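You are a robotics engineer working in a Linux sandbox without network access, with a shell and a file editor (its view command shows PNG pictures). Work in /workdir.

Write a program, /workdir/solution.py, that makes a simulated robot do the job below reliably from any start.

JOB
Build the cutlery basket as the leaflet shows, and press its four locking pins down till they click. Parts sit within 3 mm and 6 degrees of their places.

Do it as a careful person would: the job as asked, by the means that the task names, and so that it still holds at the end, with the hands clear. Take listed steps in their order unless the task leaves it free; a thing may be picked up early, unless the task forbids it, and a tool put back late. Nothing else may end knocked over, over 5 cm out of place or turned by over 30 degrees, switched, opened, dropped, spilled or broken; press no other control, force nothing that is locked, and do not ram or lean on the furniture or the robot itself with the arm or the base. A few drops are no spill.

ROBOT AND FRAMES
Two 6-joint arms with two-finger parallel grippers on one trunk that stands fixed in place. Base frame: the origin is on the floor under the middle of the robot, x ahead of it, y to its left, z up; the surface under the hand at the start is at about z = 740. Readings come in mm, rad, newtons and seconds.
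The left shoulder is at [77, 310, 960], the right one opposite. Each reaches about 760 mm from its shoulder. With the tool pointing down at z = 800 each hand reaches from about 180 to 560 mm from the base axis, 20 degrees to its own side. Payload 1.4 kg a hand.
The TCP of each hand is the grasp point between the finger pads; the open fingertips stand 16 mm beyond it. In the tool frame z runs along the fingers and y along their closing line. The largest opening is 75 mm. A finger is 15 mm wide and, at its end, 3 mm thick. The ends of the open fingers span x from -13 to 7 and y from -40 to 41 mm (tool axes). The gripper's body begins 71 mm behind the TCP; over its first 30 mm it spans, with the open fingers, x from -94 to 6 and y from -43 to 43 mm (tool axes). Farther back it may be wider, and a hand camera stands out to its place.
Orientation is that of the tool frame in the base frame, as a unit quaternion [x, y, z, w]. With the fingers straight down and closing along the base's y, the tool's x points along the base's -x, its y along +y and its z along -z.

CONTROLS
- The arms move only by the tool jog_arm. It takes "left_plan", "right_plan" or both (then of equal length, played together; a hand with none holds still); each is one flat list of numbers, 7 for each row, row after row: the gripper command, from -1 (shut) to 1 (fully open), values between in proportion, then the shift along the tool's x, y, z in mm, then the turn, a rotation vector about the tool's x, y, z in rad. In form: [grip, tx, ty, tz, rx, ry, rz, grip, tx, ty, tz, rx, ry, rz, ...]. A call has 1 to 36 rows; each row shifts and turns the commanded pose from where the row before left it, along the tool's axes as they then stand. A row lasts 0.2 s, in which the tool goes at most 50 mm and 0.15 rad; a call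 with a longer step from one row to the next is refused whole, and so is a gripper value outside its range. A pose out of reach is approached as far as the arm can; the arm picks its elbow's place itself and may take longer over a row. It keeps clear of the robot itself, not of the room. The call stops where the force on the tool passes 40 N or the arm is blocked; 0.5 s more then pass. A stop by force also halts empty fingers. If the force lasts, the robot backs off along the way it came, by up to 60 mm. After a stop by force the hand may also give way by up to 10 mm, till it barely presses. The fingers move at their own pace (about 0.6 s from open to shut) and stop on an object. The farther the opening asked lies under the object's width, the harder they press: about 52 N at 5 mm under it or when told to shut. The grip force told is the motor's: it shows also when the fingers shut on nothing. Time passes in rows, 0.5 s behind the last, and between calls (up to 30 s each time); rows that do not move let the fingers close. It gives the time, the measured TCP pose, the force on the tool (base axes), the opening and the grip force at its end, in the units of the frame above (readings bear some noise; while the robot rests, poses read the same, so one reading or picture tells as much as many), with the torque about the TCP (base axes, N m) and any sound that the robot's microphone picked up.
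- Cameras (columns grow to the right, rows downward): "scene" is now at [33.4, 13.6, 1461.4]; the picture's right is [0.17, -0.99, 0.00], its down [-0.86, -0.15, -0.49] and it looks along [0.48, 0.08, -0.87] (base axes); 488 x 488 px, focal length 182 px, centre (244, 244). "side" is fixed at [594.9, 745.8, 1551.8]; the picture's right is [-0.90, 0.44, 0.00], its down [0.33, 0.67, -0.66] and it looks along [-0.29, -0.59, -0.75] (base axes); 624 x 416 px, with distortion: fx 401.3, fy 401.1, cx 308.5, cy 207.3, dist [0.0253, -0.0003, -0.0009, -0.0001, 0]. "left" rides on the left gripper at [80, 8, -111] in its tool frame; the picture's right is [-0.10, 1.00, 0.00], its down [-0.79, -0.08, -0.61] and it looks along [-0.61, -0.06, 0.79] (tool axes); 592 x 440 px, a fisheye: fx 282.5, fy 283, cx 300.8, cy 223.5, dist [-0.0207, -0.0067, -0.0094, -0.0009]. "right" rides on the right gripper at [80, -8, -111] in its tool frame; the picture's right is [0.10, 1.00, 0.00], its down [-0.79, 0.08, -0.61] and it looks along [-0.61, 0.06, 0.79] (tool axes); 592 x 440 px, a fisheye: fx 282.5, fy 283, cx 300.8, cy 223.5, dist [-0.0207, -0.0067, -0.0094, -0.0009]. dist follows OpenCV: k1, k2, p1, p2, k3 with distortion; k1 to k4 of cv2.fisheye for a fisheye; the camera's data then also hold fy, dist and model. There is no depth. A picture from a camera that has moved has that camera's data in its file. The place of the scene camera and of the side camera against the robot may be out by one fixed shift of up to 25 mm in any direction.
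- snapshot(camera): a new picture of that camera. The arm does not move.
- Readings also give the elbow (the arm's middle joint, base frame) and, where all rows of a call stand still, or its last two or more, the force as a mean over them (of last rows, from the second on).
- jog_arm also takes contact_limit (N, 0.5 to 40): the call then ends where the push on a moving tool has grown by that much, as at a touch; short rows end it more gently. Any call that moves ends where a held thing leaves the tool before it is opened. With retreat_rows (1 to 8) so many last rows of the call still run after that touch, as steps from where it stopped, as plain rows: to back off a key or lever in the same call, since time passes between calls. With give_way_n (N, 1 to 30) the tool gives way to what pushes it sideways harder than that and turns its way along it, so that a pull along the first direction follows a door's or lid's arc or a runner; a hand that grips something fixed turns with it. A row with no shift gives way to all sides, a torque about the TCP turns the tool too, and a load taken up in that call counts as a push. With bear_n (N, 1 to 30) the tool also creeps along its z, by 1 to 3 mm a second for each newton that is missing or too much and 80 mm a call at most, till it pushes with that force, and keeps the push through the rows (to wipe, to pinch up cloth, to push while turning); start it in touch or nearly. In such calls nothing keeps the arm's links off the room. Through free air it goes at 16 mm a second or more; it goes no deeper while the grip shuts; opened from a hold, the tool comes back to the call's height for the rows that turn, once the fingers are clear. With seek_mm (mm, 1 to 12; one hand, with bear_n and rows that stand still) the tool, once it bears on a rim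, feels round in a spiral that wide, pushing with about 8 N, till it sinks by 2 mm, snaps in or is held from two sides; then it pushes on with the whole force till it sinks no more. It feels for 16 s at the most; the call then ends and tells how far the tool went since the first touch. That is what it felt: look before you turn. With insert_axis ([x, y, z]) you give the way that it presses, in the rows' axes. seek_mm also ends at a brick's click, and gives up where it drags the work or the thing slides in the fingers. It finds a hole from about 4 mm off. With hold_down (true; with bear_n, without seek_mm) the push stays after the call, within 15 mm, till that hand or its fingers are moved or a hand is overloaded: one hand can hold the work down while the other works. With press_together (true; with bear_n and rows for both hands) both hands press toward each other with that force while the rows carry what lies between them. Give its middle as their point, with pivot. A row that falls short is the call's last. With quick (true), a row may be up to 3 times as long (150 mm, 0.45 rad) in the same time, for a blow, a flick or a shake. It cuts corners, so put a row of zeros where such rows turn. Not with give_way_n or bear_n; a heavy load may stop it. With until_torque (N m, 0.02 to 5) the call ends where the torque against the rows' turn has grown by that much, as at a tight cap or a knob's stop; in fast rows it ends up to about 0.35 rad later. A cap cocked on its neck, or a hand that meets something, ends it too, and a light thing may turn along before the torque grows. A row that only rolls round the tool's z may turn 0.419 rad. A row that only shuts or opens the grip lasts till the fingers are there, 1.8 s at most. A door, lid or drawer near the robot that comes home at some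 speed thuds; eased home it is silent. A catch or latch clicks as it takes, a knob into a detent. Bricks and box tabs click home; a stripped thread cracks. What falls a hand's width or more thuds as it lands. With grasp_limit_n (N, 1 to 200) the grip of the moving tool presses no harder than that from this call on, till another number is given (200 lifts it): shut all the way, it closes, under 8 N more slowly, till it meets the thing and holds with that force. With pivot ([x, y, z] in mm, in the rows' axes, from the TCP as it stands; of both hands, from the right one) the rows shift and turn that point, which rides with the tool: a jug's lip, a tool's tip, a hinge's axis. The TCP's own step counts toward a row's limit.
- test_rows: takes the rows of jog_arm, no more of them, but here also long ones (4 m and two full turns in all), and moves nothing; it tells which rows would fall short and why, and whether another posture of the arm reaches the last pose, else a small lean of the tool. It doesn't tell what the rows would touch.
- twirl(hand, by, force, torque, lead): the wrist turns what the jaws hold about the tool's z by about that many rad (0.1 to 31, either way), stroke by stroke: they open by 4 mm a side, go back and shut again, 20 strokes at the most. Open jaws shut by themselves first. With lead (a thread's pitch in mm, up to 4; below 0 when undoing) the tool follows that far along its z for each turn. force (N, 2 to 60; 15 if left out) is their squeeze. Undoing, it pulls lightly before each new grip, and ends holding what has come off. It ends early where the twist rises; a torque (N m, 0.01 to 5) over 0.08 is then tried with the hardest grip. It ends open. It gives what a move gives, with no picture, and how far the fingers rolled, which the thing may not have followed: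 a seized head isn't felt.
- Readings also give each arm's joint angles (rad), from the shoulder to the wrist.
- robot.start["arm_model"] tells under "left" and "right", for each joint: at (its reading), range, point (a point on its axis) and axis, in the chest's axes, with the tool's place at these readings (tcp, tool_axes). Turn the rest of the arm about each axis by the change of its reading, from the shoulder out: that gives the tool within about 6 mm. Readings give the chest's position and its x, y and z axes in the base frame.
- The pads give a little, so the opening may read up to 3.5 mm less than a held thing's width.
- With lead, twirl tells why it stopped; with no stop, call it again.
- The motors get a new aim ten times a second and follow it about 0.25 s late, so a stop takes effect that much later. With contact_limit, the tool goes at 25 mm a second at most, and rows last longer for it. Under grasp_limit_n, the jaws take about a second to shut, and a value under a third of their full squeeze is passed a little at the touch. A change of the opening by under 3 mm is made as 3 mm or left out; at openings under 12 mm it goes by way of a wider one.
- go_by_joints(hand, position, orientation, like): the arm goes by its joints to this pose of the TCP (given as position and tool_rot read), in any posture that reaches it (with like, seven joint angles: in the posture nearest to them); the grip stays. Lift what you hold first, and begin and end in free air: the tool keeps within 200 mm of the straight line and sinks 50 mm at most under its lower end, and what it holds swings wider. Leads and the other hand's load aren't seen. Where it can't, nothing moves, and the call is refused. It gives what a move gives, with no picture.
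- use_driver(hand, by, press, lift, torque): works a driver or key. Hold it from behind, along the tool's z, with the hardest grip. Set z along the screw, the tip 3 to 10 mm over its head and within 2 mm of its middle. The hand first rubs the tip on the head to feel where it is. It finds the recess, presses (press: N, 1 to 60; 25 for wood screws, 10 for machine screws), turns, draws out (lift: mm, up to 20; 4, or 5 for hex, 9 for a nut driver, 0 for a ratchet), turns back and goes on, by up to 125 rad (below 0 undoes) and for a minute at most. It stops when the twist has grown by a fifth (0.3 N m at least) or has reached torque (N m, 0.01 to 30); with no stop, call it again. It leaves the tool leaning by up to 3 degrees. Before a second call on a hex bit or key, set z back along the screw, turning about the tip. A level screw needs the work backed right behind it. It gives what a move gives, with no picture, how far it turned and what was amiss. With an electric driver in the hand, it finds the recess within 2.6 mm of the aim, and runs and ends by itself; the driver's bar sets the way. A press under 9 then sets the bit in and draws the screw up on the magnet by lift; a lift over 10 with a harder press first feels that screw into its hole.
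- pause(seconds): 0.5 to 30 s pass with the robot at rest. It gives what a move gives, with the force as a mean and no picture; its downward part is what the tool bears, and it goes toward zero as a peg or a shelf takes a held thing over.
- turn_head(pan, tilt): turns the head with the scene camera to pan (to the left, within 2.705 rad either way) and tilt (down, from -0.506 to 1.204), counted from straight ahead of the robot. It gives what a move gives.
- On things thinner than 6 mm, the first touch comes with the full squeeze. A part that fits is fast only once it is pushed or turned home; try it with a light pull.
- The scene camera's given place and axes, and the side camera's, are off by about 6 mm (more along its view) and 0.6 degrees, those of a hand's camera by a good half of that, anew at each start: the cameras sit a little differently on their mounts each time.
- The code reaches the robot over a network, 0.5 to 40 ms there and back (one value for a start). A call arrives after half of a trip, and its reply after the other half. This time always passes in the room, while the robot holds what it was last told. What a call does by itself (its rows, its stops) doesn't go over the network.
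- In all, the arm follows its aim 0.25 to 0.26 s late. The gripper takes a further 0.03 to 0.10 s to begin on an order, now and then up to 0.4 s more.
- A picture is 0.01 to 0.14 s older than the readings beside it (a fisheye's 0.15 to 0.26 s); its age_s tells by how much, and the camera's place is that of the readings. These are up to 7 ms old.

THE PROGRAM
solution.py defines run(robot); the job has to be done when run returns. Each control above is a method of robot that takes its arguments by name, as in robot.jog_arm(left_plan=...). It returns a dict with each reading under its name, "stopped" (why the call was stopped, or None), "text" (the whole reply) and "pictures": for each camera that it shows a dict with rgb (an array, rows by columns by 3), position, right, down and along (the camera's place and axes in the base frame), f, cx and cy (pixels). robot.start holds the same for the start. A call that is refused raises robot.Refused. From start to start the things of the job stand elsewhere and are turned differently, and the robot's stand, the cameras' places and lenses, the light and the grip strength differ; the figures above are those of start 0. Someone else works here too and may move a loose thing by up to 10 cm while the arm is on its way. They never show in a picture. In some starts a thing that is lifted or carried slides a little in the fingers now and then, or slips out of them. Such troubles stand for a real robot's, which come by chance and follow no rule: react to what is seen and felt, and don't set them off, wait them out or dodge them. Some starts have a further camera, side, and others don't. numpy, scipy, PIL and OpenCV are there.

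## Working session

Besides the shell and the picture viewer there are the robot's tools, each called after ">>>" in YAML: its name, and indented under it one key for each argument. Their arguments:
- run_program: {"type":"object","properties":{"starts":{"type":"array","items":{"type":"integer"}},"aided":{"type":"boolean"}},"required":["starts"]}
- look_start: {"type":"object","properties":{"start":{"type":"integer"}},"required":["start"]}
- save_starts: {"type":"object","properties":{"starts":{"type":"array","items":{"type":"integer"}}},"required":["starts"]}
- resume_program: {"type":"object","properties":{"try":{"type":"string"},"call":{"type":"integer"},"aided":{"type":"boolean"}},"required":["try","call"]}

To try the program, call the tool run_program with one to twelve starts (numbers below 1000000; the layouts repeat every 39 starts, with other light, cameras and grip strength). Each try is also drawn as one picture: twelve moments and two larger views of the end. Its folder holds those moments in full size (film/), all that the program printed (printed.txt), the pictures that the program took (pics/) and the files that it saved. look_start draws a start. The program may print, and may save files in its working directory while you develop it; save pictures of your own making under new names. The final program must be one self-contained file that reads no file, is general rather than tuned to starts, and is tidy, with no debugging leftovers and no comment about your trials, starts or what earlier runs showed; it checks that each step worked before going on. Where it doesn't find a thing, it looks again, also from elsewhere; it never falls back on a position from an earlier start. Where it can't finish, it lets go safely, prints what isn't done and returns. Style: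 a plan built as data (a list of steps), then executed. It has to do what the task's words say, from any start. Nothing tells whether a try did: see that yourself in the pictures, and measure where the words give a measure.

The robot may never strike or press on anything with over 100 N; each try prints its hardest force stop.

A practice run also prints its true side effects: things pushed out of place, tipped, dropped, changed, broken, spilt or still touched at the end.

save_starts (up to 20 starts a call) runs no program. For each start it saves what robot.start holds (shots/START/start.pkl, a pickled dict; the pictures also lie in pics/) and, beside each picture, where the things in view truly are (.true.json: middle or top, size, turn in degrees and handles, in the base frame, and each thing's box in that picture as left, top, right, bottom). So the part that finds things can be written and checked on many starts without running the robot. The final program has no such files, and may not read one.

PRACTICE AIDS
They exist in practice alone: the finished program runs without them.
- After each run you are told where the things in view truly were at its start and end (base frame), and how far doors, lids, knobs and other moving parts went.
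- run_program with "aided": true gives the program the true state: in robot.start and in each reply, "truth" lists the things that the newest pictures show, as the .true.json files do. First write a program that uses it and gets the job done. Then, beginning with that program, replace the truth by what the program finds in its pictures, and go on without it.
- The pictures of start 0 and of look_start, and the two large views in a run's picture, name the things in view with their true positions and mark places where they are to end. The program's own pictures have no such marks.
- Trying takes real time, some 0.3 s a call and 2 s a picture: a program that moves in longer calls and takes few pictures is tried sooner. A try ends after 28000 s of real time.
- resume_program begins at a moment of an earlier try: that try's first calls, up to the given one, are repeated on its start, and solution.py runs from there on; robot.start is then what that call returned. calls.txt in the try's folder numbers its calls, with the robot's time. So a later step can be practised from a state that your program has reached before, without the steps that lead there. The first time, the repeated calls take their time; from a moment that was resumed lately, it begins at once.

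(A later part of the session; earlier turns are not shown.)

```bash
cd /workdir; cat src/i_work.py
```

```text
# ---------------------------------------------------------------- looking, taking and fitting

PARKED = np.array([-0.75, 0, 1.55, 1.3, 1.57, 0])
DODGES = [(0, 0), (0, 0), (1.3, 0), (-0.7, 1.1), (-0.7, -1.1), (1.1, 1.9), (-2.2, 0), (1.1, -1.9)]
SEATING_FORCE, PIN_PLAY = 6, 39
FINGERTIP = np.array([PAD_X, 0, 15.5])
PADS = at(PAD_X, 0, 6)
SLIDE_DOUBT = np.array([1.0, 0.05, 1.0, 0.002, 0.018, 0.002])
COCKED_DOUBT = np.array([2.5, 0.7, 2.5, 0.05, 0.07, 0.05])
STRAY_DOUBTS = {**dict.fromkeys((*CARRIERS, "rail"), doubts(8, 0.1, 0.0003, 0.04)),
                **dict.fromkeys(("long divider", "short divider"), doubts(4, 4, 0.08, 0.04)),
                **dict.fromkeys(("post", "pin"), doubts(4, 4, 0.18, 0.001))}


class Worker:
    """The skills of the two arms."""

    def __init__(self, robot):
        self.robot, self.world = robot, World()
        self.right, self.left = self.arms = [Arm(robot, side, self.world) for side in ("right", "left")]

    def other(self, arm):
        return self.left if arm is self.right else self.right

    def held(self, arm):
        return [thing for thing in self.world.things if thing.hand is arm]

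    def cargo(self, arm):
        return [(thing.shape, thing.own_pose) for thing in self.held(arm)]

    def obstacles(self, arm):
        return self.world.solids([arm, *self.held(arm)])

    def travel(self, arm, joints):
        if abs(joints - arm.joints).max() > 0.06:
            arm.glide(way_to(arm, joints, self.obstacles(arm), self.cargo(arm)))

    def park(self, arm):
        self.travel(arm, PARKED)

    def slacken(self, thing, amount):
        """The held thing may have slid in the fingers."""
        self.world.loosen(thing, amount * SLIDE_DOUBT, thing.hand.tool() @ PADS)

    def picture(self, arm):
        return self.world.view_of(arm, self.robot.snapshot(camera=arm.side)["pictures"][arm.side])

    def look(self, arm, suspects=()):
        """Fits all that a new picture shows, the held things last.

        Where a loose thing or one of the suspects seems to have moved, a second picture has to bear that out."""
        world, view = self.world, self.picture(arm)
        things = [thing for thing in world.things if not thing.hand and not thing.missing]
        rails = [rail for rail in world.of("rail") if rail in things and rail.base and rail.base.kind == "rail tray"]
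        loose = [thing for thing in things if not thing.base and thing.kind in STRAY_DOUBTS] + rails + list(suspects)
        strays = [thing for thing in loose if norm(thing.place - view.pose[:3, 3]) < 380
                  and world.witness(view, thing, STRAY_DOUBTS[thing.kind], 0.62)]
        if strays:
            view = self.picture(arm)
        for thing in strays:
            world.reconsider(view, thing, STRAY_DOUBTS[thing.kind], 0.62)
        world.see(view, things)
        for thing in self.held(self.other(arm)):
            if HANDLING[thing.kind].flat:
                world.reconsider(view, thing, 8 * SLIDE_DOUBT, 0.5, thing.hand.tool() @ PADS)
            world.see(view, [thing])
        for thing in self.held(arm):
            world.reconsider(view, thing, 8 * SLIDE_DOUBT, 0.42, arm.tool() @ PADS)
            world.see(view, [thing])
            if not HANDLING[thing.kind].flat and thing.fit.points > 25 and thing.fit.support < 0.35:
                self.try_cocked(view, thing)
        return view

    def try_cocked(self, view, thing):
        """A round thing that doesn't show where it should may sit askew between the pads."""
        world, pose, cov = self.world, thing.own_pose, self.world.cov.copy()

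        def backing(turn):
            cocked = PADS @ turned(turn) @ inverse(PADS) @ pose
            world.regrip(thing, cocked, adjoint(inverse(cocked) @ PADS) * COCKED_DOUBT)
            return world.backing([view], [thing]) - 0.25 * norm(turn)

        turns = combos(*[np.arange(-2, 3)] * 2) @ [0.14 * np.cross(Y, pose[:3, 2]), 0.2 * Y]
        if backing(max(turns, key=backing)) > 0.4:
            world.see(view, [thing])
        else:
            thing.own_pose, world.cov = pose, cov

    def look_at(self, arm, target, distance, **wishes):
        """A picture of a place, or None if the arm can't take one."""
        joints = vantage(arm, np.array(target, float), self.obstacles(arm), self.cargo(arm), distance, **wishes)
        if joints is None:
            return None
        self.travel(arm, joints)
        return self.look(arm)

    def watch(self, arm, target, depth):
        """Has the other hand's camera look from the side at work that goes so deep; gives that arm in a list if it can."""
        own = unit((target - arm.camera()[:3, 3]) * [1, 1, 0])
        lower = Solids([(shape, moved(pose, -drop * Z)) for shape, pose in arm.parts() for drop in np.linspace(-35, depth + 15, 4)])
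        try:
            seen = self.look_at(self.other(arm), target, 230, steepness=40 * DEG, keep_off=lower,
                                wish=lambda sights: 2 * dot(sights, own) ** 2)
        except Trouble:
            seen = None
        return [self.other(arm)] if seen else []

    def expect(self, thing):
        """The last picture must have shown the thing, or what rests on it."""
        fits = [rider.fit for rider in self.world.family(thing) if not rider.lost]
        if sum(fit.points * (fit.support - 0.38) for fit in fits) < -2:
            thing.lost = not thing.hand
            raise Trouble(f"the {thing.kind} isn't where it was")

    def hover(self, arm, goal, points, slack, watchers=()):
        """Comes to rest at a pose that depends on what is seen there, keeping higher till the arm gets it right."""
        error = 6.0
        for _ in range(5):
            spare = np.clip(1.5 * (error - 1), 0, 8)
            arm.run_in(raised(goal(), spare), points)
            error = norm(arm.miss(raised(goal(), spare), points) * [1, 1, 0.4]).max()
            for eye in (arm, *watchers):
                self.look(eye)
            if error < slack and norm(arm.miss(raised(goal(), spare), points)).max() < 3 * slack:
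                break

    def take(self, errand):
        arm, thing, way, tips = errand.arm, errand.thing, HANDLING[errand.thing.kind], FINGERTIP[None]

        def goal(height=22):
            """However a round thing is seen to lean between the fingers, the tool leans as planned."""
            tool = thing.pose @ errand.grip
            lean = 0 if way.flat else rotvec(tool[:3, :3].T @ planned[:3, :3])[1]
            return raised(tool @ PADS @ turned(lean * Y) @ inverse(PADS), height)

        arm.errand, arm.gap, giver, lift = errand, errand.gap, thing.hand, lift_for(self.world, thing)
        self.world.turn_over(thing, errand.turn)
        planned = thing.pose @ errand.grip
        if not giver:
            self.park(self.other(arm))
        self.travel(arm, arm.joints_for(goal(HOVER + 15))[0])
        self.world.loosen(thing, doubts(0.5, 0.2, 0.003 if way.flat else 0.025, 0.003) * (1 if thing.base else 2))
        self.look(arm)
        self.expect(thing)
        thing.misses.append(goal(0))
        self.hover(arm, goal, tips, np.clip((errand.gap - errand.width) / 7, 0.9, 1.8))
        self.expect(thing)
        arm.run_in(goal(), tips, 22)
        if norm(arm.miss(goal(0), tips)).max() > 6.5:
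            raise Trouble(f"the fingers don't get round the {thing.kind}")
        arm.grip(0)
        if not arm.pinches():
            raise Trouble(f"the fingers have missed the {thing.kind}")
        thing.haunts = [thing.haunts[0] if giver else seat_of(thing), errand.seat]
        thing.misses.pop()
        self.world.hand_over(thing, arm, np.zeros(6))
        self.centre(thing, errand.grip)
        if giver:
            giver.grip(giver.errand.gap)
            giver.slide(giver.tool() @ at(z=-45))
        else:
            self.lift(arm, lift, () if thing.haunts[0].base else (8, 16, 32))

    def centre(self, thing, grip):
        """The pads have set the thing straight between them."""
        pose, flat = thing.own_pose, HANDLING[thing.kind].flat
        axis = pose[:3, :3] @ (grip[:3, 1] if flat else Z)
        turn = np.cross(axis, Y if flat else unit(axis * [1, 0, 1]))
        pivot = at(*apply(pose @ grip, (PAD_X, 0, 6)))
        pose = moved(pivot @ turned(turn) @ inverse(pivot) @ pose, -pivot[1, 3] * Y)
        spread = adjoint(inverse(pose) @ pivot) * [1.0, 0.3, 0.7, 0.012, 0.025, 0.012]
        self.world.regrip(thing, pose, spread * (4 if thing.kind == "basket" else 1))

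    def lift(self, arm, height, reaches):
        """Goes up, and aside by one of the reaches where something overhangs."""
        shifts = np.vstack([0 * X] + [reach * spins(8)[:, :3, 0] for reach in reaches])
        heights = np.append(np.linspace(5, 35, 7), np.linspace(36, height, 6))
        steps = np.outer(heights, Z) + np.minimum(heights / 20, 1)[:, None] * shifts[:, None]
        paths, margins = arm.joints_for(moved(arm.tool(), steps))
        gaps = clearance(arm, paths, arm.opening, self.obstacles(arm), self.cargo(arm))
        costs = (np.maximum(9 - gaps, 0) ** 2).mean(1) + 0.3 * norm(shifts) + 100 * (margins.min(1) < 0.02)
        arm.glide(paths[costs.argmin()], 20)

    def back_off(self, arm):
        """Goes up; an arm at the end of its reach has to come nearer for that."""
        if arm.joints_for(raised(arm.tool(), 40))[1] > 0:
            arm.rise(40)
        else:
            self.lift(arm, 40, (15, 30, 60))

    def carry(self, arm, thing, seat, gap):
        """Brings the held thing over a seat; gives the turn in which it will sit there."""
        way = HANDLING[thing.kind]
        turn, _ = Stances(arm, seat.pose, way.upright_turns, inverse(thing.own_pose)[None], [gap], seat.depth + HOVER,
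                          self.world.solids([*self.arms, thing])).best(0)
        if turn is None:
            raise Trouble(f"the {arm.side} arm can't reach the seat of the {thing.kind}")
        turn = way.upright_turns[turn]
        self.park(self.other(arm))
        self.travel(arm, arm.joints_for(moved(seat.pose @ turn @ inverse(thing.own_pose), (seat.depth + HOVER) * Z))[0])
        if not arm.pinches():
            raise Trouble(f"the {thing.kind} has slipped out")
        self.slacken(thing, 1.5)
        self.look(arm)
        if seat.base:
            self.expect(seat.base)
        return turn

    def set_down(self, arm, thing, seat, gap):
        """Puts the held basket down on the table, without much care for its place."""
        turn = self.carry(arm, thing, Seat(None, seat.pose), gap)
        arm.slide(moved(seat.pose @ turn @ arm.errand.grip, -3 * Z), 8)
        landed = at(*thing.place[:2], TABLE, yaw_of(thing.pose))
        arm.grip(gap)
        self.world.put(thing, landed, doubts(5, 0.2, 0.0005, 0.03))
        thing.haunts = []
        arm.rise(HOVER + 15)
        self.look(arm)
        self.expect(thing)

    def fit_in(self, arm, thing, seat, gap):
        """Slides the held thing into a seat, trying a little to each side where it meets the rim."""
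        way, turn = HANDLING[thing.kind], self.carry(arm, thing, seat, gap)

        def goal(height, dodge=(0, 0)):
            return moved(seat.pose @ turn @ inverse(thing.own_pose), (*dodge, height))

        def points():
            return apply(thing.own_pose, way.points) if seat.catch else PADS[None, :3, 3]

        def watch():
            return self.watch(arm, apply(goal(seat.depth), points()).mean(0) + (30 if seat.proud else 10) * Z, seat.depth)

        def sinks(depth):
            arm.push(3, points().mean(0))
            self.slacken(thing, 0.5)
            if seat.base:
                self.world.loosen(seat.base, doubts(0.6, 0.05, 0.0003, 0.003))
            for eye in [arm] + watchers:
                self.look(eye)
            return -arm.miss(goal(seat.depth - depth), points())[:, 2].min() < 2.5

        def slides():
            arm.push(0, points().mean(0), rests=0)
            arm.slide(goal(seat.depth - 20), 10)
            return sinks(16)

        watchers = watch() if seat.proud or way.flat else []
        for attempt, dodge in enumerate(DODGES):
            self.hover(arm, lambda: goal(seat.depth + 6, dodge), points(), 0.9, watchers)
            if seat.catch and not watchers and (attempt or self.world.doubt(thing, seat.base, way.points)[:2].max() > 0.7):
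                watchers = watch()
            arm.run_in(goal(seat.depth + 1, dodge), points(), 1 + seat.catch)
            if sinks(seat.catch) and (not seat.proud or slides()) or not seat.catch:
                break
            arm.rise(seat.depth + 20 + arm.miss(goal(0), points())[:, 2].max())
            self.slacken(thing, 1.5)
            for eye in watchers:
                self.look(eye)
        else:
            raise Trouble(f"the {thing.kind} won't go in")
        arm.heard = ""
        try:
            if seat.proud:
                arm.push(0, points().mean(0), rests=0)
                arm.slide(goal(seat.depth - PIN_PLAY), 10)
            if seat.catch:
                arm.push(SEATING_FORCE if seat.proud else 3, points().mean(0), rests=0)
                arm.slide(goal(-1), 10)
                arm.push(SEATING_FORCE, points().mean(0))
            arm.push(0, points().mean(0))
        finally:
            thing.locked = "snap" in arm.heard
            self.let_go(arm, thing, seat, turn, gap)
        for eye in watchers + [arm]:
            self.look(eye, [thing] * ("divider" in thing.kind))
        self.expect(thing)
        if not seat.catch:
            self.look_across(arm, thing)

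    def let_go(self, arm, thing, seat, turn, gap):
        """A seat that has caught a thing tells its place better than the hand does."""
        if seat.catch:
            height = seat.misfit(thing)[:, 2].mean() - seat.proud
            self.world.put(thing, moved(seat.pose @ turn, np.clip(height, -seat.proud, seat.depth) * Z), doubts(0.4, 2.5, 0.012, 0.003), seat.base)
            self.world.loosen(seat.base, doubts(1.5, 0.05, 0.0003, 0.006))
        else:
            self.world.hand_over(thing, None, doubts(3, 3, 0.1, 0.001))
        thing.haunts = []
        arm.grip(gap)
        arm.rise(HOVER)

    def look_across(self, arm, thing):
        """A look from the side tells how a loose post or pin leans."""
        self.world.loosen(thing, doubts(1, 1, 0.06, 0.001))
        if self.look_at(arm, thing.place, 210, steepness=50 * DEG, wish=lambda sights: 6 * (sights[:, :2] @ thing.pose[:2, 2]) ** 2):
            self.expect(thing)

    def pass_on(self, arm, thing, seat, gap):
        """Holds a thing up, and has the other hand take it from there."""
        self.carry(arm, thing, seat, gap)
        if not self.transfer([thing], seat.onward):
            raise Trouble(f"the {seat.taker.side} hand can't take the {thing.kind} over")

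    def deliver(self, errand, seat):
        skill = self.pass_on if seat.taker else self.set_down if errand.thing.kind == "basket" else self.fit_in
        skill(errand.arm, errand.thing, seat, errand.gap)

    def transfer(self, things, seats, limit=np.inf):
        """Takes one of the things to one of the seats; tells whether a hand can do that at a cost under the limit."""
        idle = [arm for arm in self.arms if not self.held(arm)]
        errand = best_errand(self.world, idle, things, seats, limit) if things and seats else None
        if errand:
            self.take(errand)
            self.deliver(errand, errand.seat)
        return bool(errand)

    def press_stance(self, thing, place):
        """The arm and the tool's pose to press on a place; leaning fingers skid ahead, so they start short of it."""
        tilts = np.array([0, -12, 12, -24, 24, -36, 36]) * DEG
        grips = np.array([moved(pinch(0 * Z, tilt, FINGERTIP[2]), 6 * abs(tilt) * Z) for tilt in tilts])
        options = []
        for arm in self.arms:
            stances = Stances(arm, at(*place), spins(12), grips, 0 * tilts, HOVER, self.world.solids([*self.arms, thing]))
            for grip in range(len(grips)):
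                turn, cost = stances.best(grip)
                options.append((cost + 0.4 * grip, arm, stances.poses[grip, turn or 0]))
        cost, *stance = min(options, key=lambda option: option[0])
        if cost == np.inf:
            raise Trouble(f"no hand can press on the {thing.kind}")
        return stance

    def press(self, thing, seat, end, forces):
        """Presses one end of a thing down its seat with the shut fingertips, harder and harder till it snaps."""
        spot, tip = HANDLING[thing.kind].spots[end], FINGERTIP
        arm, pose = self.press_stance(thing, apply(thing.pose, spot))
        stance = moved(pose, -apply(thing.pose, spot))

        def goal(height):
            return moved(stance, apply(thing.pose, spot) + height * Z)

        self.park(self.other(arm))
        arm.gap = 40
        self.travel(arm, arm.joints_for(goal(HOVER))[0])
        self.world.loosen(thing, doubts(0.3, 0.5 + seat.misfit(thing)[end, 2] / 8, 0.015, 0.001))
        self.look(arm)
        thing.haunts = [seat]
        self.expect(thing)
        arm.grip(0)
        for _ in range(3):
            arm.run_in(goal(8), tip[None])
            if norm(arm.miss(goal(8), tip)) < 2:
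                break
        arm.run_in(goal(2), tip[None], 5)
        arm.heard, forces, sunk, travel = "", list(forces), 0.0, max(seat.misfit(thing)[end, 2], 0)
        while forces and "snap" not in arm.heard:
            arm.push(forces[0], tip, rests=0)
            arm.slide(goal(-min(sunk + 14, travel + 2)), 4)
            *aside, depth = arm.miss(goal(0), tip)
            if np.hypot(*aside) > 15 or depth > travel + 10:
                break
            forces, sunk = forces[int(depth < sunk + 3):], max(depth, sunk)
        thing.locked |= "snap" in arm.heard
        thing.own_pose = moved(thing.pose, -(travel if thing.locked else min(sunk, travel)) * Z)
        self.world.loosen(thing, doubts(0.3, 2 if thing.locked else 2 + travel / 4, 0.012, 0.003))
        self.world.loosen(thing.root, doubts(1, 0.05, 0.0003, 0.004))
        arm.push(0, tip, rests=0)
        arm.rise(HOVER + arm.miss(goal(0), tip)[2])
        arm.grip(40)
        self.look(arm)
        self.expect(thing)
        thing.haunts = []
```

```bash
cd /workdir; cat src/j_job.py
```

```text
# ---------------------------------------------------------------- the job

LOOKS = {"right": [(330, -350), (500, -350), (500, -50), (350, -50)], "left": [(330, 300), (500, 300), (450, 100)]}
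NEAR_EDGE, FAR_EDGE, SHIFT_REACH = (200, -650), (800, 600), 104
PIN_PROUD = 10.0
PRESS_FORCES = (9, 14, 19, 24, 30)
COST_LIMITS = (14, 20, np.inf)


def slab(top):
    """Stands for whatever may lie on the table unseen."""
    shape = Shape(DARK)
    shape.solid((0, -900, 700), (1200, 900, top))
    return shape, np.eye(4)


def fallen_top(kind):
    """How high a fallen thing may reach; a flat one can come to stand on the basket."""
    return 880 if kind in FACES else 822


class Job(Worker):
    """The steps of the job.  Each does only what is still missing, so it can be tried again."""

    def __init__(self, robot):
        super().__init__(robot)
        self.dice, self.setbacks, self.views = np.random.default_rng(0), 0, []
        self.basket = self.rail_tray = None

    def scan(self, arm, targets, distance, unseen, **wishes):
        """Pictures of places on the table; after a setback they are taken from elsewhere."""
        if len(targets):
            self.park(self.other(arm))
        self.world.fixtures += unseen
        try:
            astray = self.dice.normal(size=(len(targets), 2)) * 25 * min(self.setbacks, 2)
            views = [self.look_at(arm, (*target, TABLE + 20), distance, **wishes) for target in targets + astray]
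        finally:
            del self.world.fixtures[1:]
        return [view for view in views if view]

    def survey(self):
        world = self.world
        world.forget()
        unseen = [slab(850)] + [(SHAPES["leaflet"], at(530, y, TABLE) @ turned(LEAFLET_LEAN * Y)) for y in (-200, 200)]
        for arm in self.arms:
            arm.reset_aim()
        self.views = [view for arm in self.arms for view in self.scan(arm, LOOKS[arm.side], 330, unseen)]
        for kind in GUESSES:
            thing = world.add(kind, np.eye(4), np.ones(6))
            if not discover(world, self.views, thing):
                raise Trouble(f"the {kind} isn't found")
            if kind == "long divider":
                tray = self.add_tray("divider tray", thing, -CLIP_ROWS[1], doubts(1.5, 0.1, 0.0003, 0.01))
                for y in np.delete(CLIP_ROWS, 1):
                    world.add("long divider" if y < 0 else "short divider", tray.pose @ at(0, y, TRAY_FLOOR),
                              doubts(1.5, 0.3, 0.02, 0.01), tray)
                self.settle_rows(tray)
            if kind == "rail":
                self.rail_tray = tray = self.add_tray("rail tray", thing, 0, doubts(2, 0.1, 0.0003, 0.02))
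                for x in RACK_HOLES:
                    world.add("pin", tray.pose @ at(x, PIN_RACK_Y, 8), doubts(0.7, 0.5, 0.03, 0.001), tray)
            world.study(self.views, world.things[world.things.index(thing):])
        if min(world.backing([view], world.things) for view in self.views) < 0.4 - 0.08 * self.setbacks:
            raise Trouble("the pictures of the table don't agree")
        self.basket = world.of("basket")[0]
        for _ in range(4):
            world.add("post", self.rail_tray.pose @ at(25, 50), np.ones(6)).lost = True

    def add_tray(self, kind, part, y, sigmas):
        tray = self.world.add(kind, part.pose @ at(0, y, -TRAY_FLOOR), sigmas, part)
        part.base, tray.base = tray, None
        return tray

    def settle_rows(self, tray):
        """The divider that was found may be either of the two yellow ones."""
        options, scores = [tray.pose @ at(0, y) for y in CLIP_ROWS[1:4]], []
        for pose in options:
            self.world.put(tray, pose, doubts(3, 0.1, 0.0003, 0.015))
            scores.append(self.world.backing(self.views, self.world.family(tray)))
        self.world.put(tray, options[np.argmax(scores)], doubts(4, 0.1, 0.0003, 0.02))
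        for divider in self.world.family(tray):
            self.world.loosen(divider, doubts(1.2, 0, 0.015, 0.008))

    def known(self):
        return self.world.placed(self.arms)

    def lost(self, kind):
        return [thing for thing in self.world.of(kind) if thing.lost]

    def count_posts(self):
        """Finds the posts: those in the rack, then those that lie or stand about."""
        world, tray = self.world, self.rail_tray
        views = self.scan(self.right, apply(tray.pose, [(-50, 60, 0), (70, 60, 0)])[:, :2], 250, [slab(822)])
        for seat in self.free(self.rack_seats(), "post"):
            score, pose = try_shape(views + self.views[:4], SHAPES["post"], seat.pose, POST_DOUBT, Solids(self.known()))
            for post in self.lost("post")[:int(score > 0.48 and norm(pose[:3, 3] - seat.pose[:3, 3]) < 5)]:
                world.put(post, seat.pose, doubts(0.7, 0.3, 0.01, 0.001), tray)
                post.lost = False
        for view in views:
            world.see(view, [post for post in world.of("post") if not post.lost])
        self.search("post", tray.place[:2] + (25, 50), (215, 170), views)

    def search(self, kind, middle, reach, views):
        """Looks for the lost parts of a kind round a place, and looks again where it is in doubt."""
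        reach = np.add(reach, 50 * min(self.setbacks, 3))
        low, high = np.maximum(middle - reach, NEAR_EDGE), np.minimum(middle + reach, FAR_EDGE)
        targets = low + (high - low) * [(0.15, 0.28), (0.15, 0.8), (0.5, 0.8), (0.82, 0.8), (0.82, 0.28)]
        for bar, steepness in ((0.75, 90), (0.68, 65), (0.55, 90)):
            lost = self.lost(kind)
            if not lost:
                return
            for arm, own in ((self.right, targets[:, 1] < 150), (self.left, targets[:, 1] >= 150)):
                views = views + self.scan(arm, targets[own], 250, [slab(fallen_top(kind))], steepness=steepness * DEG)
            found = FINDERS[kind](kind, views, low, high, self.known())[:len(lost) + 1]
            for thing, (score, pose) in zip(lost, found):
                if score > bar:
                    self.world.put(thing, pose, doubts(2, 2.5, 0.05, 0.02 * (kind in FACES)))
                    thing.lost, thing.haunts, thing.misses = False, [], []
            targets = np.array([pose[:2, 3] for score, pose in found if score <= bar] or [middle])
        if self.lost(kind):
            raise Trouble(f"a {kind} isn't found")

    def rack_seats(self):
        return [Seat(self.rail_tray, at(x, POST_RACK_Y, POST_RACK_HIGH + SHOULDER_AT), SPIGOT, 7) for x in RACK_HOLES]

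    def stages(self, kind):
        """Places to change the grip.  A flat thing is held up between the arms; a post or pin
        is leant on the rail or the pin rack, or laid down in the open."""
        tray, solids = self.rail_tray, self.world.solids(self.arms)
        if kind in FACES:
            return [Seat(None, at(x, 0, 900, yaw * DEG) @ turned(-taker.outward * lean * DEG * X), taker=taker)
                    for taker in self.arms for x, yaw, lean in combos((400,), (-40, -20, 0, 20, 40), (30,)) if kind != "rail"]
        if kind == "post":
            leaning = [at(x, 80, 25.5) @ turned(-64 * DEG * X) for x in RACK_HOLES]
            leaning += [at(-112, y, 25.5) @ turned(-64 * DEG * Y) for y in (-62, 62)]
            lying, headings = at(z=POST_RADIUS) @ turned(90 * DEG * Y), spins(8)[:4]
        else:
            feet = [at(x, -108, 7, 90 * DEG) for x in (-50, 0, 50)] + [at(-159, PIN_RACK_Y, 7), at(159, PIN_RACK_Y, 7, np.pi)]
            leaning = [foot @ turned(55.5 * DEG * Y) for foot in feet]
            lying, headings = at(-60, 0, PIN_RADIUS) @ turned(84.7 * DEG * Y), spins(8)
        stages = [Seat(tray, pose) for pose in leaning if all(
            norm(thing.place - (tray.pose @ pose)[:3, 3]) > 32 for thing in self.world.of(kind))]
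        spots = tray.place * [1, 1, 0] + combos(np.arange(-110, 140, 12), np.arange(190, 520, 12), [TABLE])
        room = np.minimum(solids.distance(spots + 12 * Z), 90) - abs(spots[:, 1]) / 20
        return stages + [Seat(None, at(*spots[room.argmax()]) @ heading @ lying) for heading in headings if room.max() > 35]

    def seats(self, kind):
        """The basket's seats for a kind of part, those farthest from the robot first."""
        basket, top = self.basket, BASKET_HIGH + 2 * SHOULDER_AT
        return sorted({
            "long divider": [Seat(basket, at(0, y, FLOOR), BASKET_HIGH - FLOOR, 9) for y in LONG_SLOTS],
            "short divider": [Seat(basket, at(x, 0, FLOOR, np.pi / 2), BASKET_HIGH - FLOOR, 9) for x in SHORT_SLOTS],
            "post": [Seat(basket, at(*corner, BASKET_HIGH + SHOULDER_AT), SPIGOT, 7) for corner in CORNERS],
            "rail": [Seat(basket, at(z=top), SPIGOT, 7)],
            "pin": [Seat(basket, at(*corner, top + RAIL_HIGH + HEAD_HIGH - PIN_LONG + PIN_PROUD),
                         PIN_LONG - HEAD_HIGH - PIN_PROUD - 1.5, 8, PIN_PROUD) for corner in CORNERS],
        }[kind], key=lambda seat: -seat.pose[0, 3])

    def free(self, seats, kind):
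        return [seat for seat in seats if not any(map(seat.holds, self.world.of(kind)))]

    def spare(self, seats, kind):
        return [thing for thing in self.world.of(kind) if not any(seat.holds(thing) for seat in seats)]

    def fill(self, things, seats, limits):
        """Takes one of the things to a seat, or puts it down where it can be gripped better; tells whether it could."""
        kind, stages = things[0].kind, []
        for limit in limits:
            if self.transfer(things, seats[:1], limit) or self.transfer(things, seats[1:], limit):
                return True
            if not stages:
                stages = self.stages(kind)
                for stage in stages:
                    onward = best_errand(self.world, [stage.taker] if stage.taker else self.arms, [Thing(kind, stage.pose, None, None)], seats[:2], 18)
                    stage.toll, stage.onward = onward.cost / 2 if onward else np.inf, seats
            if self.transfer(things, [stage for stage in stages if stage.toll < limit], 0.9 * limit):
                return True
        return False

    def gather_posts(self, count, limits):
        """Stands loose posts in the rack till it holds so many, or none of them can be taken at these costs."""
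        rack = self.rack_seats()
        for _ in range(6):
            loose = self.spare(rack, "post")
            if len(loose) <= 4 - count or not self.fill(loose, self.free(rack, "post"), limits):
                return

    def building_sites(self):
        """Places for the basket, the handiest first; None stands for where it is."""
        basket = self.basket
        front = min(apply(tray.pose, np.insert(combos((-1, 1), (-1, 1)) * TRAY_HALF, 2, 0, axis=1))[:, 0].min()
                    for tray in self.world.of("rail tray", "divider tray"))
        sites = np.array([at(x, y, TABLE, yaw) for x, y, yaw in combos(
            np.arange(320, 560, 15), basket.place[1] + np.arange(-75, 76, 15), np.arange(-60, 120, 15) * DEG)])
        rim = apply(sites, basket.shape.edges[np.isclose(basket.shape.edges[:, 2], 0.7), :3][::2] + 6 * Z)
        sites, rim = (each[rim[..., 0].min(1) > max(front - 10, 225)] for each in (sites, rim))
        sites = sites[self.world.solids([*self.arms, basket]).distance(rim).min(1) > 12]
        sites = np.vstack([[basket.pose], sites[np.argsort(sites[:, 0, 3])][:250]])
        turns = wrap(np.arctan2(sites[:, 1, 0], sites[:, 0, 0]) - yaw_of(basket.pose), np.pi)
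        costs = 1.0 + norm(sites[:, :3, 3] - basket.place) / 200 + abs(turns)
        costs[0] = -1.0
        for post in self.spare(self.rack_seats(), "post"):
            gaps = norm(np.maximum(abs(apply(inverse(sites), [post.place])[:, 0, :2]) - BASKET_HALF, 0))
            costs += np.maximum(110 - gaps, 0) / 12
        for kind in ("long divider", "short divider", "rail", "pin"):
            way, starts = HANDLING[kind], np.array([thing.pose for thing in self.world.of(kind)])
            picks = [way.costs + reach_costs(arm, way, starts, way.lift).max(0) for arm in self.arms]
            for seat in self.seats(kind):
                costs += np.min([(pick + reach_costs(arm, way, sites @ seat.offset, seat.depth + HOVER)).min(1)
                                 for arm, pick in zip(self.arms, picks)], 0)
        return [sites[i] if i else None for i in np.argsort(costs)[:8]]

    def bring_basket(self):
        for site in self.building_sites():
            if site is None or self.transfer([self.basket], [Seat(None, site)]):
                return

    def install(self, kind, count):
        """Fits parts of a kind till the basket holds so many."""
        seats = self.seats(kind)
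        for _ in range(5):
            free, spare = self.free(seats, kind), self.spare(seats, kind)
            if len(seats) - len(free) >= count:
                return self.settle(kind) if kind != "pin" else None
            if not spare:
                self.world.of(kind)[self.setbacks % len(seats)].lost = True
                raise Trouble(f"a {kind} is missing")
            spare = [thing for thing in spare if kind in FACES and "tray" not in thing.root.kind] or spare
            if not self.fill(spare, free, COST_LIMITS):
                spare[self.setbacks % len(spare)].lost = True
                raise Trouble(f"no hand can take a {kind} to its seat")
        raise Trouble(f"the {kind} doesn't stay in its seat")

    def seated(self, kind):
        return [(thing, seat) for seat in self.seats(kind) for thing in self.world.of(kind) if seat.holds(thing)]

    def settle(self, kind):
        """Presses down what stands too high."""
        for thing, seat in self.seated(kind):
            for _ in range(3):
                heights = seat.misfit(thing)[:, 2]
                if heights.max() < 2.5 + self.setbacks:
                    break
                self.press(thing, seat, heights.argmax(), PRESS_FORCES[:2 + self.setbacks])
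            else:
                raise Trouble(f"the {kind} doesn't go right down")

    def lock_pins(self, count):
        """Presses pins down till so many have clicked."""
        for pin, seat in self.seated("pin")[:count]:
            if not pin.locked:
                self.press(pin, seat, 0, PRESS_FORCES)
                pin.locked |= pin.fit.used and seat.misfit(pin)[0, 2] < 1 and self.setbacks > 2
                if not pin.locked:
                    raise Trouble("a pin hasn't clicked")

    def inspect(self):
        """Looks at the finished basket from both sides."""
        for arm in self.arms:
            self.park(self.other(arm))
            self.look_at(arm, self.basket.place + 100 * Z, 280, steepness=65 * DEG)
        for kind, count in PARTS[:-1]:
            if self.free(self.seats(kind), kind):
                raise Trouble(f"a {kind} is out of its seat")
        self.install(*PARTS[-1])
        self.lock_pins(4)

    def withdraw(self):
        for arm in self.arms:
            self.park(arm)

    def look_round(self, thing, haunts):
        """Pictures from above and aslant of the places where a lost thing has been."""
        places = [thing.place[:2]]
        for seat in haunts:
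            if min(norm(seat.pose[:2, 3] - place) for place in places) > 80:
                places.append(seat.pose[:2, 3])
        top = max(apply(rider.pose, rider.shape.balls()[:, :3])[:, 2].max() for rider in self.world.family(thing.root))
        unseen, views = [slab(fallen_top(thing.kind) if thing.haunts else max(822, top + 15))], []
        for arm in sorted(self.arms, key=lambda arm: 300 * len(self.held(arm)) - arm.outward * thing.place[1]):
            for steepness in (90, 55) if len(views) < 2 else ():
                views += self.scan(arm, np.array(places), 300 if thing.root.kind in CARRIERS else 250, unseen, steepness=steepness * DEG)
        if not views:
            raise Trouble(f"no camera can look for the {thing.kind}")
        return views

    def find_again(self, thing):
        """Looks for a lost thing where it has been, and then round about."""
        world, root, haunts = self.world, thing.root, thing.haunts or [seat_of(thing)]
        views = self.look_round(thing, haunts)
        if root is not thing and world.backing(views, [root]) < 0.45:
            sweep(world, views, root, seat_of(root), SHIFT_REACH)
        reaches = (0,) if thing.kind in FINDERS else (0, SHIFT_REACH)
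        if any(sweep(world, views, thing, seat, reach) for reach in reaches for seat in haunts):
            thing.lost, thing.haunts = False, []
        elif thing.kind in FINDERS:
            places = np.array([thing.place[:2]] + [seat.pose[:2, 3] for seat in haunts])
            self.search(thing.kind, places.mean(0), np.ptp(places, axis=0) / 2 + SHIFT_REACH + 20, views)
        else:
            raise Trouble(f"the {thing.kind} is lost")
        for view in views:
            world.see(view, world.family(thing.root))

    def recover(self):
        """Frees the arms, finds what is lost, and fits or puts back what a hand still holds."""
        for arm in self.arms:
            for thing in self.held(arm):
                if not arm.pinches():
                    self.world.hand_over(thing, None, np.zeros(6))
                    thing.lost = True
            if not self.held(arm):
                arm.grip(max(arm.gap, 32))
            for least in (12, 6, 6):
                if clearance(arm, arm.joints, arm.gap, self.world.solids(self.arms + self.held(arm)), self.cargo(arm)) < least:
                    self.back_off(arm)
            arm.reset_aim()
        if self.setbacks > 1:
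            self.world.mistrust()
        for thing in self.world.things:
            if thing.lost:
                self.find_again(thing)
        for arm in self.arms:
            for thing in self.held(arm):
                self.deliver(arm.errand, arm.errand.seat if self.setbacks < 3 else thing.haunts[0])

    def attempt(self, step, *arguments):
        """Tries a step till it has worked; tells whether it has."""
        for self.setbacks in range(7):
            try:
                self.world.daring = min(self.setbacks, 3)
                if self.setbacks:
                    self.recover()
                step(self, *arguments)
                return True
            except (Trouble, self.robot.Refused) as trouble:
                print(f"Setback: {trouble}")
        return False

    def give_up(self):
        """Lowers what a hand still holds till it rests, lets go and withdraws."""
        for arm in self.arms:
            for thing in self.held(arm):
                for _ in range(60):
                    goal = moved(arm.tool(), -8 * Z)
                    arm.slide(goal)
                    if norm(arm.miss(goal, FINGERTIP)) > 5:
                        break
                self.world.hand_over(thing, None, np.zeros(6))
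                arm.grip(40)
                arm.rise(50)
        self.withdraw()


PARTS = (("long divider", 2), ("short divider", 3), ("post", 4), ("rail", 1), ("pin", 4))
PLAN = [
    ("find the basket, the trays and their parts", Job.survey),
    ("find the posts", Job.count_posts),
    *((f"rack post {count} if it is easy to take", Job.gather_posts, count, COST_LIMITS[:2]) for count in range(1, 5)),
    ("bring the basket within reach", Job.bring_basket),
    *((f"rack post {count}", Job.gather_posts, count, COST_LIMITS) for count in range(1, 5)),
    *((f"fit {kind} {count} of {total}", Job.install, kind, count) for kind, total in PARTS for count in range(1, total + 1)),
    *((f"press pin {count} of 4 till it clicks", Job.lock_pins, count) for count in range(1, 5)),
    ("check the basket", Job.inspect),
    ("take the hands away", Job.withdraw),
]


def run(robot):
    job = Job(robot)
    for done, (_, *step) in enumerate(PLAN):
        if not job.attempt(*step):
            print("Not done: " + "; ".join(text for text, *_ in PLAN[done:]))
            job.attempt(Job.give_up)
            return
    print("The basket is built and its four pins are locked.")
```

```bash
cd /workdir; grep -n "TAKE long" runs/024_start65/log.txt | head -3; awk '/TAKE long/{f=1} f' runs/024_start65/log.txt | cut -c1-250 | head -70
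```

```text
130:[333|155] TAKE long divider left cost 2.7 at [538.5 270.3 745.4] tool z [0.5, -0.06, -0.86] phi -30 grip [-17.6   0.   57.7] 24.0 q [ 0.   0.6  1.8  0.1  1.5 -0.1]
165:[388|194] TAKE long divider left cost 3.3 at [499.5   8.4 746.1] tool z [-0.05, -0.51, -0.86] phi -30 grip [-17.6   0.   57.7] 24.0 q [ 0.5  1.   1.1  0.8  1.  -1. ]
[333|155] TAKE long divider left cost 2.7 at [538.5 270.3 745.4] tool z [0.5, -0.06, -0.86] phi -30 grip [-17.6   0.   57.7] 24.0 q [ 0.   0.6  1.8  0.1  1.5 -0.1]
[339|157]   v60 l ba:201/0.41(3.5) ra:40/0.96(2.3) lo:88/0.83(1.3) 
[341|158]   run 0 [1.6 0.3 1.3] 
[341|159]   v61 l ba:187/0.53(2.8) lo:92/0.86 
[346|160]   run 22 [0.6 0.8 0.5] 
[347|161]   grip 0 3.4
[349|162] FIT long divider seat [503.1  -0.3 744.1] basket
[354|164]   v62 l ba:264/0.61(1.9) lo*:24/0.49! rel [ -1.9  -1.3 101.3][-2.  -1.  98.2] sd [2.  2.7 5.6] in [12.8  0.  58.5] t-e [-0.2 -1.4 -0.8] tilt 1
[359|166]   v63 r ba:156/0.69(2.6) lo*:70/0.97(1.7) rel [ -0.7  -1.1 100.3][-0.7 -1.2 97.8] sd [0.8 0.4 0.8] in [11.7 -0.  59.5] t-e [-0.1 -0.3 -0. ] tilt 1
[362|167]   run 0 [ 0.8 -2.5  3.8] [ 0.2 -2.6  6.8]
[362|168]   v64 l ba:261/0.63(3.4) lo*:23/0.63 rel [ 0.5 -1.9 75.3][ 0.4 -3.2 73. ] sd [0.4 0.6 0.7] in [11.8  0.2 59.4] t-e [ 0.1 -0.1 -0.1] tilt 1
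[362|169]   v65 r ba:145/0.67 lo*:62/0.92 rel [ 0.3 -1.6 75.6][ 0.2 -3.1 73.1] sd [0.4 0.3 0.5] in [11.8  0.3 59.2] t-e [-0.1 -0.3 -1.3] tilt 1
[364|170]   run 0 [ 1.4 -2.3  3.9] [ 0.2 -2.3  4.3]
[364|171]   v66 l ba:260/0.63 lo*:24/0.69 rel [-1.2 -2.3 72. ][-1.2 -0.5 71.6] sd [0.3 0.4 0.6] in [11.7  0.3 59.2] t-e [-0.1  0.  -0.8] tilt 1
[364|172]   v67 r ba:145/0.70 lo*:63/0.93 rel [-1.2 -2.2 72.1][-1.2 -0.4 71.6] sd [0.3 0.3 0.5] in [11.7  0.3 59.1] t-e [-0.2  0.  -0.8] tilt 1
[367|173]   run 0 [-1.3  0.3 -2.9] [-2.7  0.3 -2.7]
[367|174]   v68 l ba:261/0.62 lo*:24/0.76 rel [ 1.3  1.  78.1][ 1.3  2.7 78.1] sd [0.3 0.4 0.5] in [11.7  0.3 59.1] t-e [ 0.1 -0.5 -1.1] tilt 0
[367|175]   v69 r ba:148/0.67 lo*:66/0.87 rel [ 1.2  1.  78.2][ 1.2  2.6 77.9] sd [0.3 0.2 0.4] in [11.8  0.3 59. ] t-e [ 0.2 -0.6 -1.1] tilt 0
[370|176]   run 0 [ 1.  -1.3 -0.5] [ 2.  -1.3 -0.1]
[370|177]   v70 l ba:262/0.62 lo*:24/0.66 rel [-0.4 -1.6 75.5][-0.4 -2.1 75. ] sd [0.3 0.3 0.4] in [11.8  0.3 59. ] t-e [ 0.4 -0.1 -0.2] tilt 0
[370|178]   v71 r ba:144/0.67 lo*:61/0.94 rel [-0.2 -1.6 75.7][-0.2 -2.1 75. ] sd [0.3 0.2 0.4] in [11.7  0.2 59. ] t-e [-0.6  0.1 -0.3] tilt 0
[373|179]   run 0 [ 2.3 -0.   5.7] [ 0.8 -0.   5.7]
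[373|180]   v72 l ba:260/0.64 lo*:24/0.72 rel [ 0.7 -2.9 68.3][ 0.6 -1.3 68.1] sd [0.3 0.4 0.4] in [11.7  0.2 59. ] t-e [ 0.6 -0.2 -1.2] tilt 0
[373|181]   v73 r ba:142/0.66 lo*:64/0.93 rel [ 0.9 -2.8 68.3][ 0.9 -1.3 68.1] sd [0.2 0.2 0.4] in [11.6  0.2 59. ] t-e [ 0.6  0.1 -1.2] tilt 0
[377|182]   run 10 [-2.5  0.3 -7. ] [-2.   0.3 -8.9]
[378|183]   push 3 [503.4   1.  796.9] F [-0.4 -1.3  0.4]
[378|184]   v74 l ba:253/0.60(1.1) lo*:23/0.58 rel [-0.2 -0.  53.2][-0.2 -1.  52.9] sd [0.4 0.8 1.1] in [11.6  0.2 59. ] t-e [-0.   0.1 -1.1] tilt 1
[378|185]   v75 r ba:142/0.70 lo*:69/0.89 rel [-0.6 -0.1 53. ][-0.6 -1.  53. ] sd [0.3 0.3 0.5] in [11.9  0.2 58.9] t-e [-0.  -0.4 -1. ] tilt 1
[379|186]   push 3 [503.3   0.9 797.1] F [-0.1 -0.7  0.6]
[383|188]   push 6 [502.5  -1.2 743.7] F [-1.1  0.9  8.5]
[385|189]   push 0 [503.1  -2.9 745.8] F [1.2 0.4 4.5]
[386|190]   grip 24.0 24.2
[388|192]   v76 r ba:225/0.72 lo:66/0.85(1.7) rel [0.4 0.8 0.2][0.4 0.  1.3] sd [0.5 0.4 0.9]  t-e [-0.6 -0.5  0.2] tilt 0
[388|194]   RECON long divider [-0.6  2.6  2.1]
[388|194]   v77/78 l ba:205/0.57(1.4) lo:104/0.83(2.0) rel [-9.1 -4.5 -0.1][-9.1 -4.1  3.9] sd [0.5 3.6 1.3]  t-e [  2.  -10.5  -0.9] tilt 0
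[388|194] TAKE long divider left cost 3.3 at [499.5   8.4 746.1] tool z [-0.05, -0.51, -0.86] phi -30 grip [-17.6   0.   57.7] 24.0 q [ 0.5  1.   1.1  0.8  1.  -1. ]
[395|197]   v78/79 l ba:245/0.59(1.5) lo:101/0.72(1.6) t-e [ 2.1 -9.4 -1.1] tilt 0
[397|198]   run 0 [ -4.1   3.  -11.5] 
[397|199]   v79/80 l ba:225/0.58(1.2) lo:85/0.51 t-e [  2.  -10.2  -1.3] tilt 0
[400|200]   run 0 [-0.8 -1.9 -2.4] 
[400|201]   v80/81 l ba:222/0.54 lo:92/0.55 t-e [  2.  -10.8  -1.4] tilt 0
[403|202]   run 0 [-0.   0.3  1.3] 
[403|203]   v81/82 l ba:213/0.53(1.2) lo:95/0.49 t-e [  2.  -11.   -1.5] tilt 0
[407|204]   run 22 [-1.6 -0.8 -0.4] 
[408|205]   grip 0 3.7
[411|206] FIT long divider seat [503.6  -0.9 744. ] basket
[413|208]   TRUEMOVE cutlery basket [467.  -1. 775.] [465.   0. 824.]
[413|208]   v82/83 l ba:262/0.07! raT:60/0.38! lo*:24/0.47! po:72/0.32! po:24/0.19! rel [-11.4  -5.2  82.2][-12.   -4.7  65.1] sd [2.  3.  5.5] in [13.2 -0.  59.3] t-e [  3.1 -11.1 -52.5] tilt 5
[413|208] PRINT Setback: the basket isn't where it was
[414|209]   grip 32 32.5
[415|211] SEEK basket [470.4  -0.8 740. ]
[427|214]   TRUEMOVE cutlery basket [465.   0. 824.] [296. 479. 973.]
[427|214]   v83/84 r ba:262/0.07! lo*:0/0.00! 
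[430|216]   v84/85 r ba:262/0.07! lo*:0/0.00! 
[430|216]   sweep basket 0 False [470.4  -0.8 740. ] 0.02
[430|216]   sweep basket 104 False [470.4  -0.8 740. ] 0.02
[430|216] PRINT Setback: the basket is lost
[434|217]   grip 32 32.5
[435|219] SEEK basket [470.4  -0.8 740. ]
[438|221]   TRUEMOVE cutlery basket [296. 479. 973.] [294. 478. 971.]
[438|221]   v85/86 r ba:262/0.07! lo*:0/0.00! 
[441|223]   v86/87 r ba:262/0.07! lo*:0/0.00! 
[441|223]   sweep basket 0 False [470.4  -0.8 740. ] 0.08
[441|223]   sweep basket 104 False [470.4  -0.8 740. ] 0.08
[441|223] PRINT Setback: the basket is lost
[445|224]   grip 32 32.5
[447|226] SEEK basket [470.4  -0.8 740. ]
[450|228]   TRUEMOVE cutlery basket [294. 478. 971.] [293. 478. 967.]
[450|228]   v87/88 r ba:262/0.07! lo*:0/0.00! 
[453|230]   v88/89 r ba:262/0.07! lo*:0/0.00! 
```

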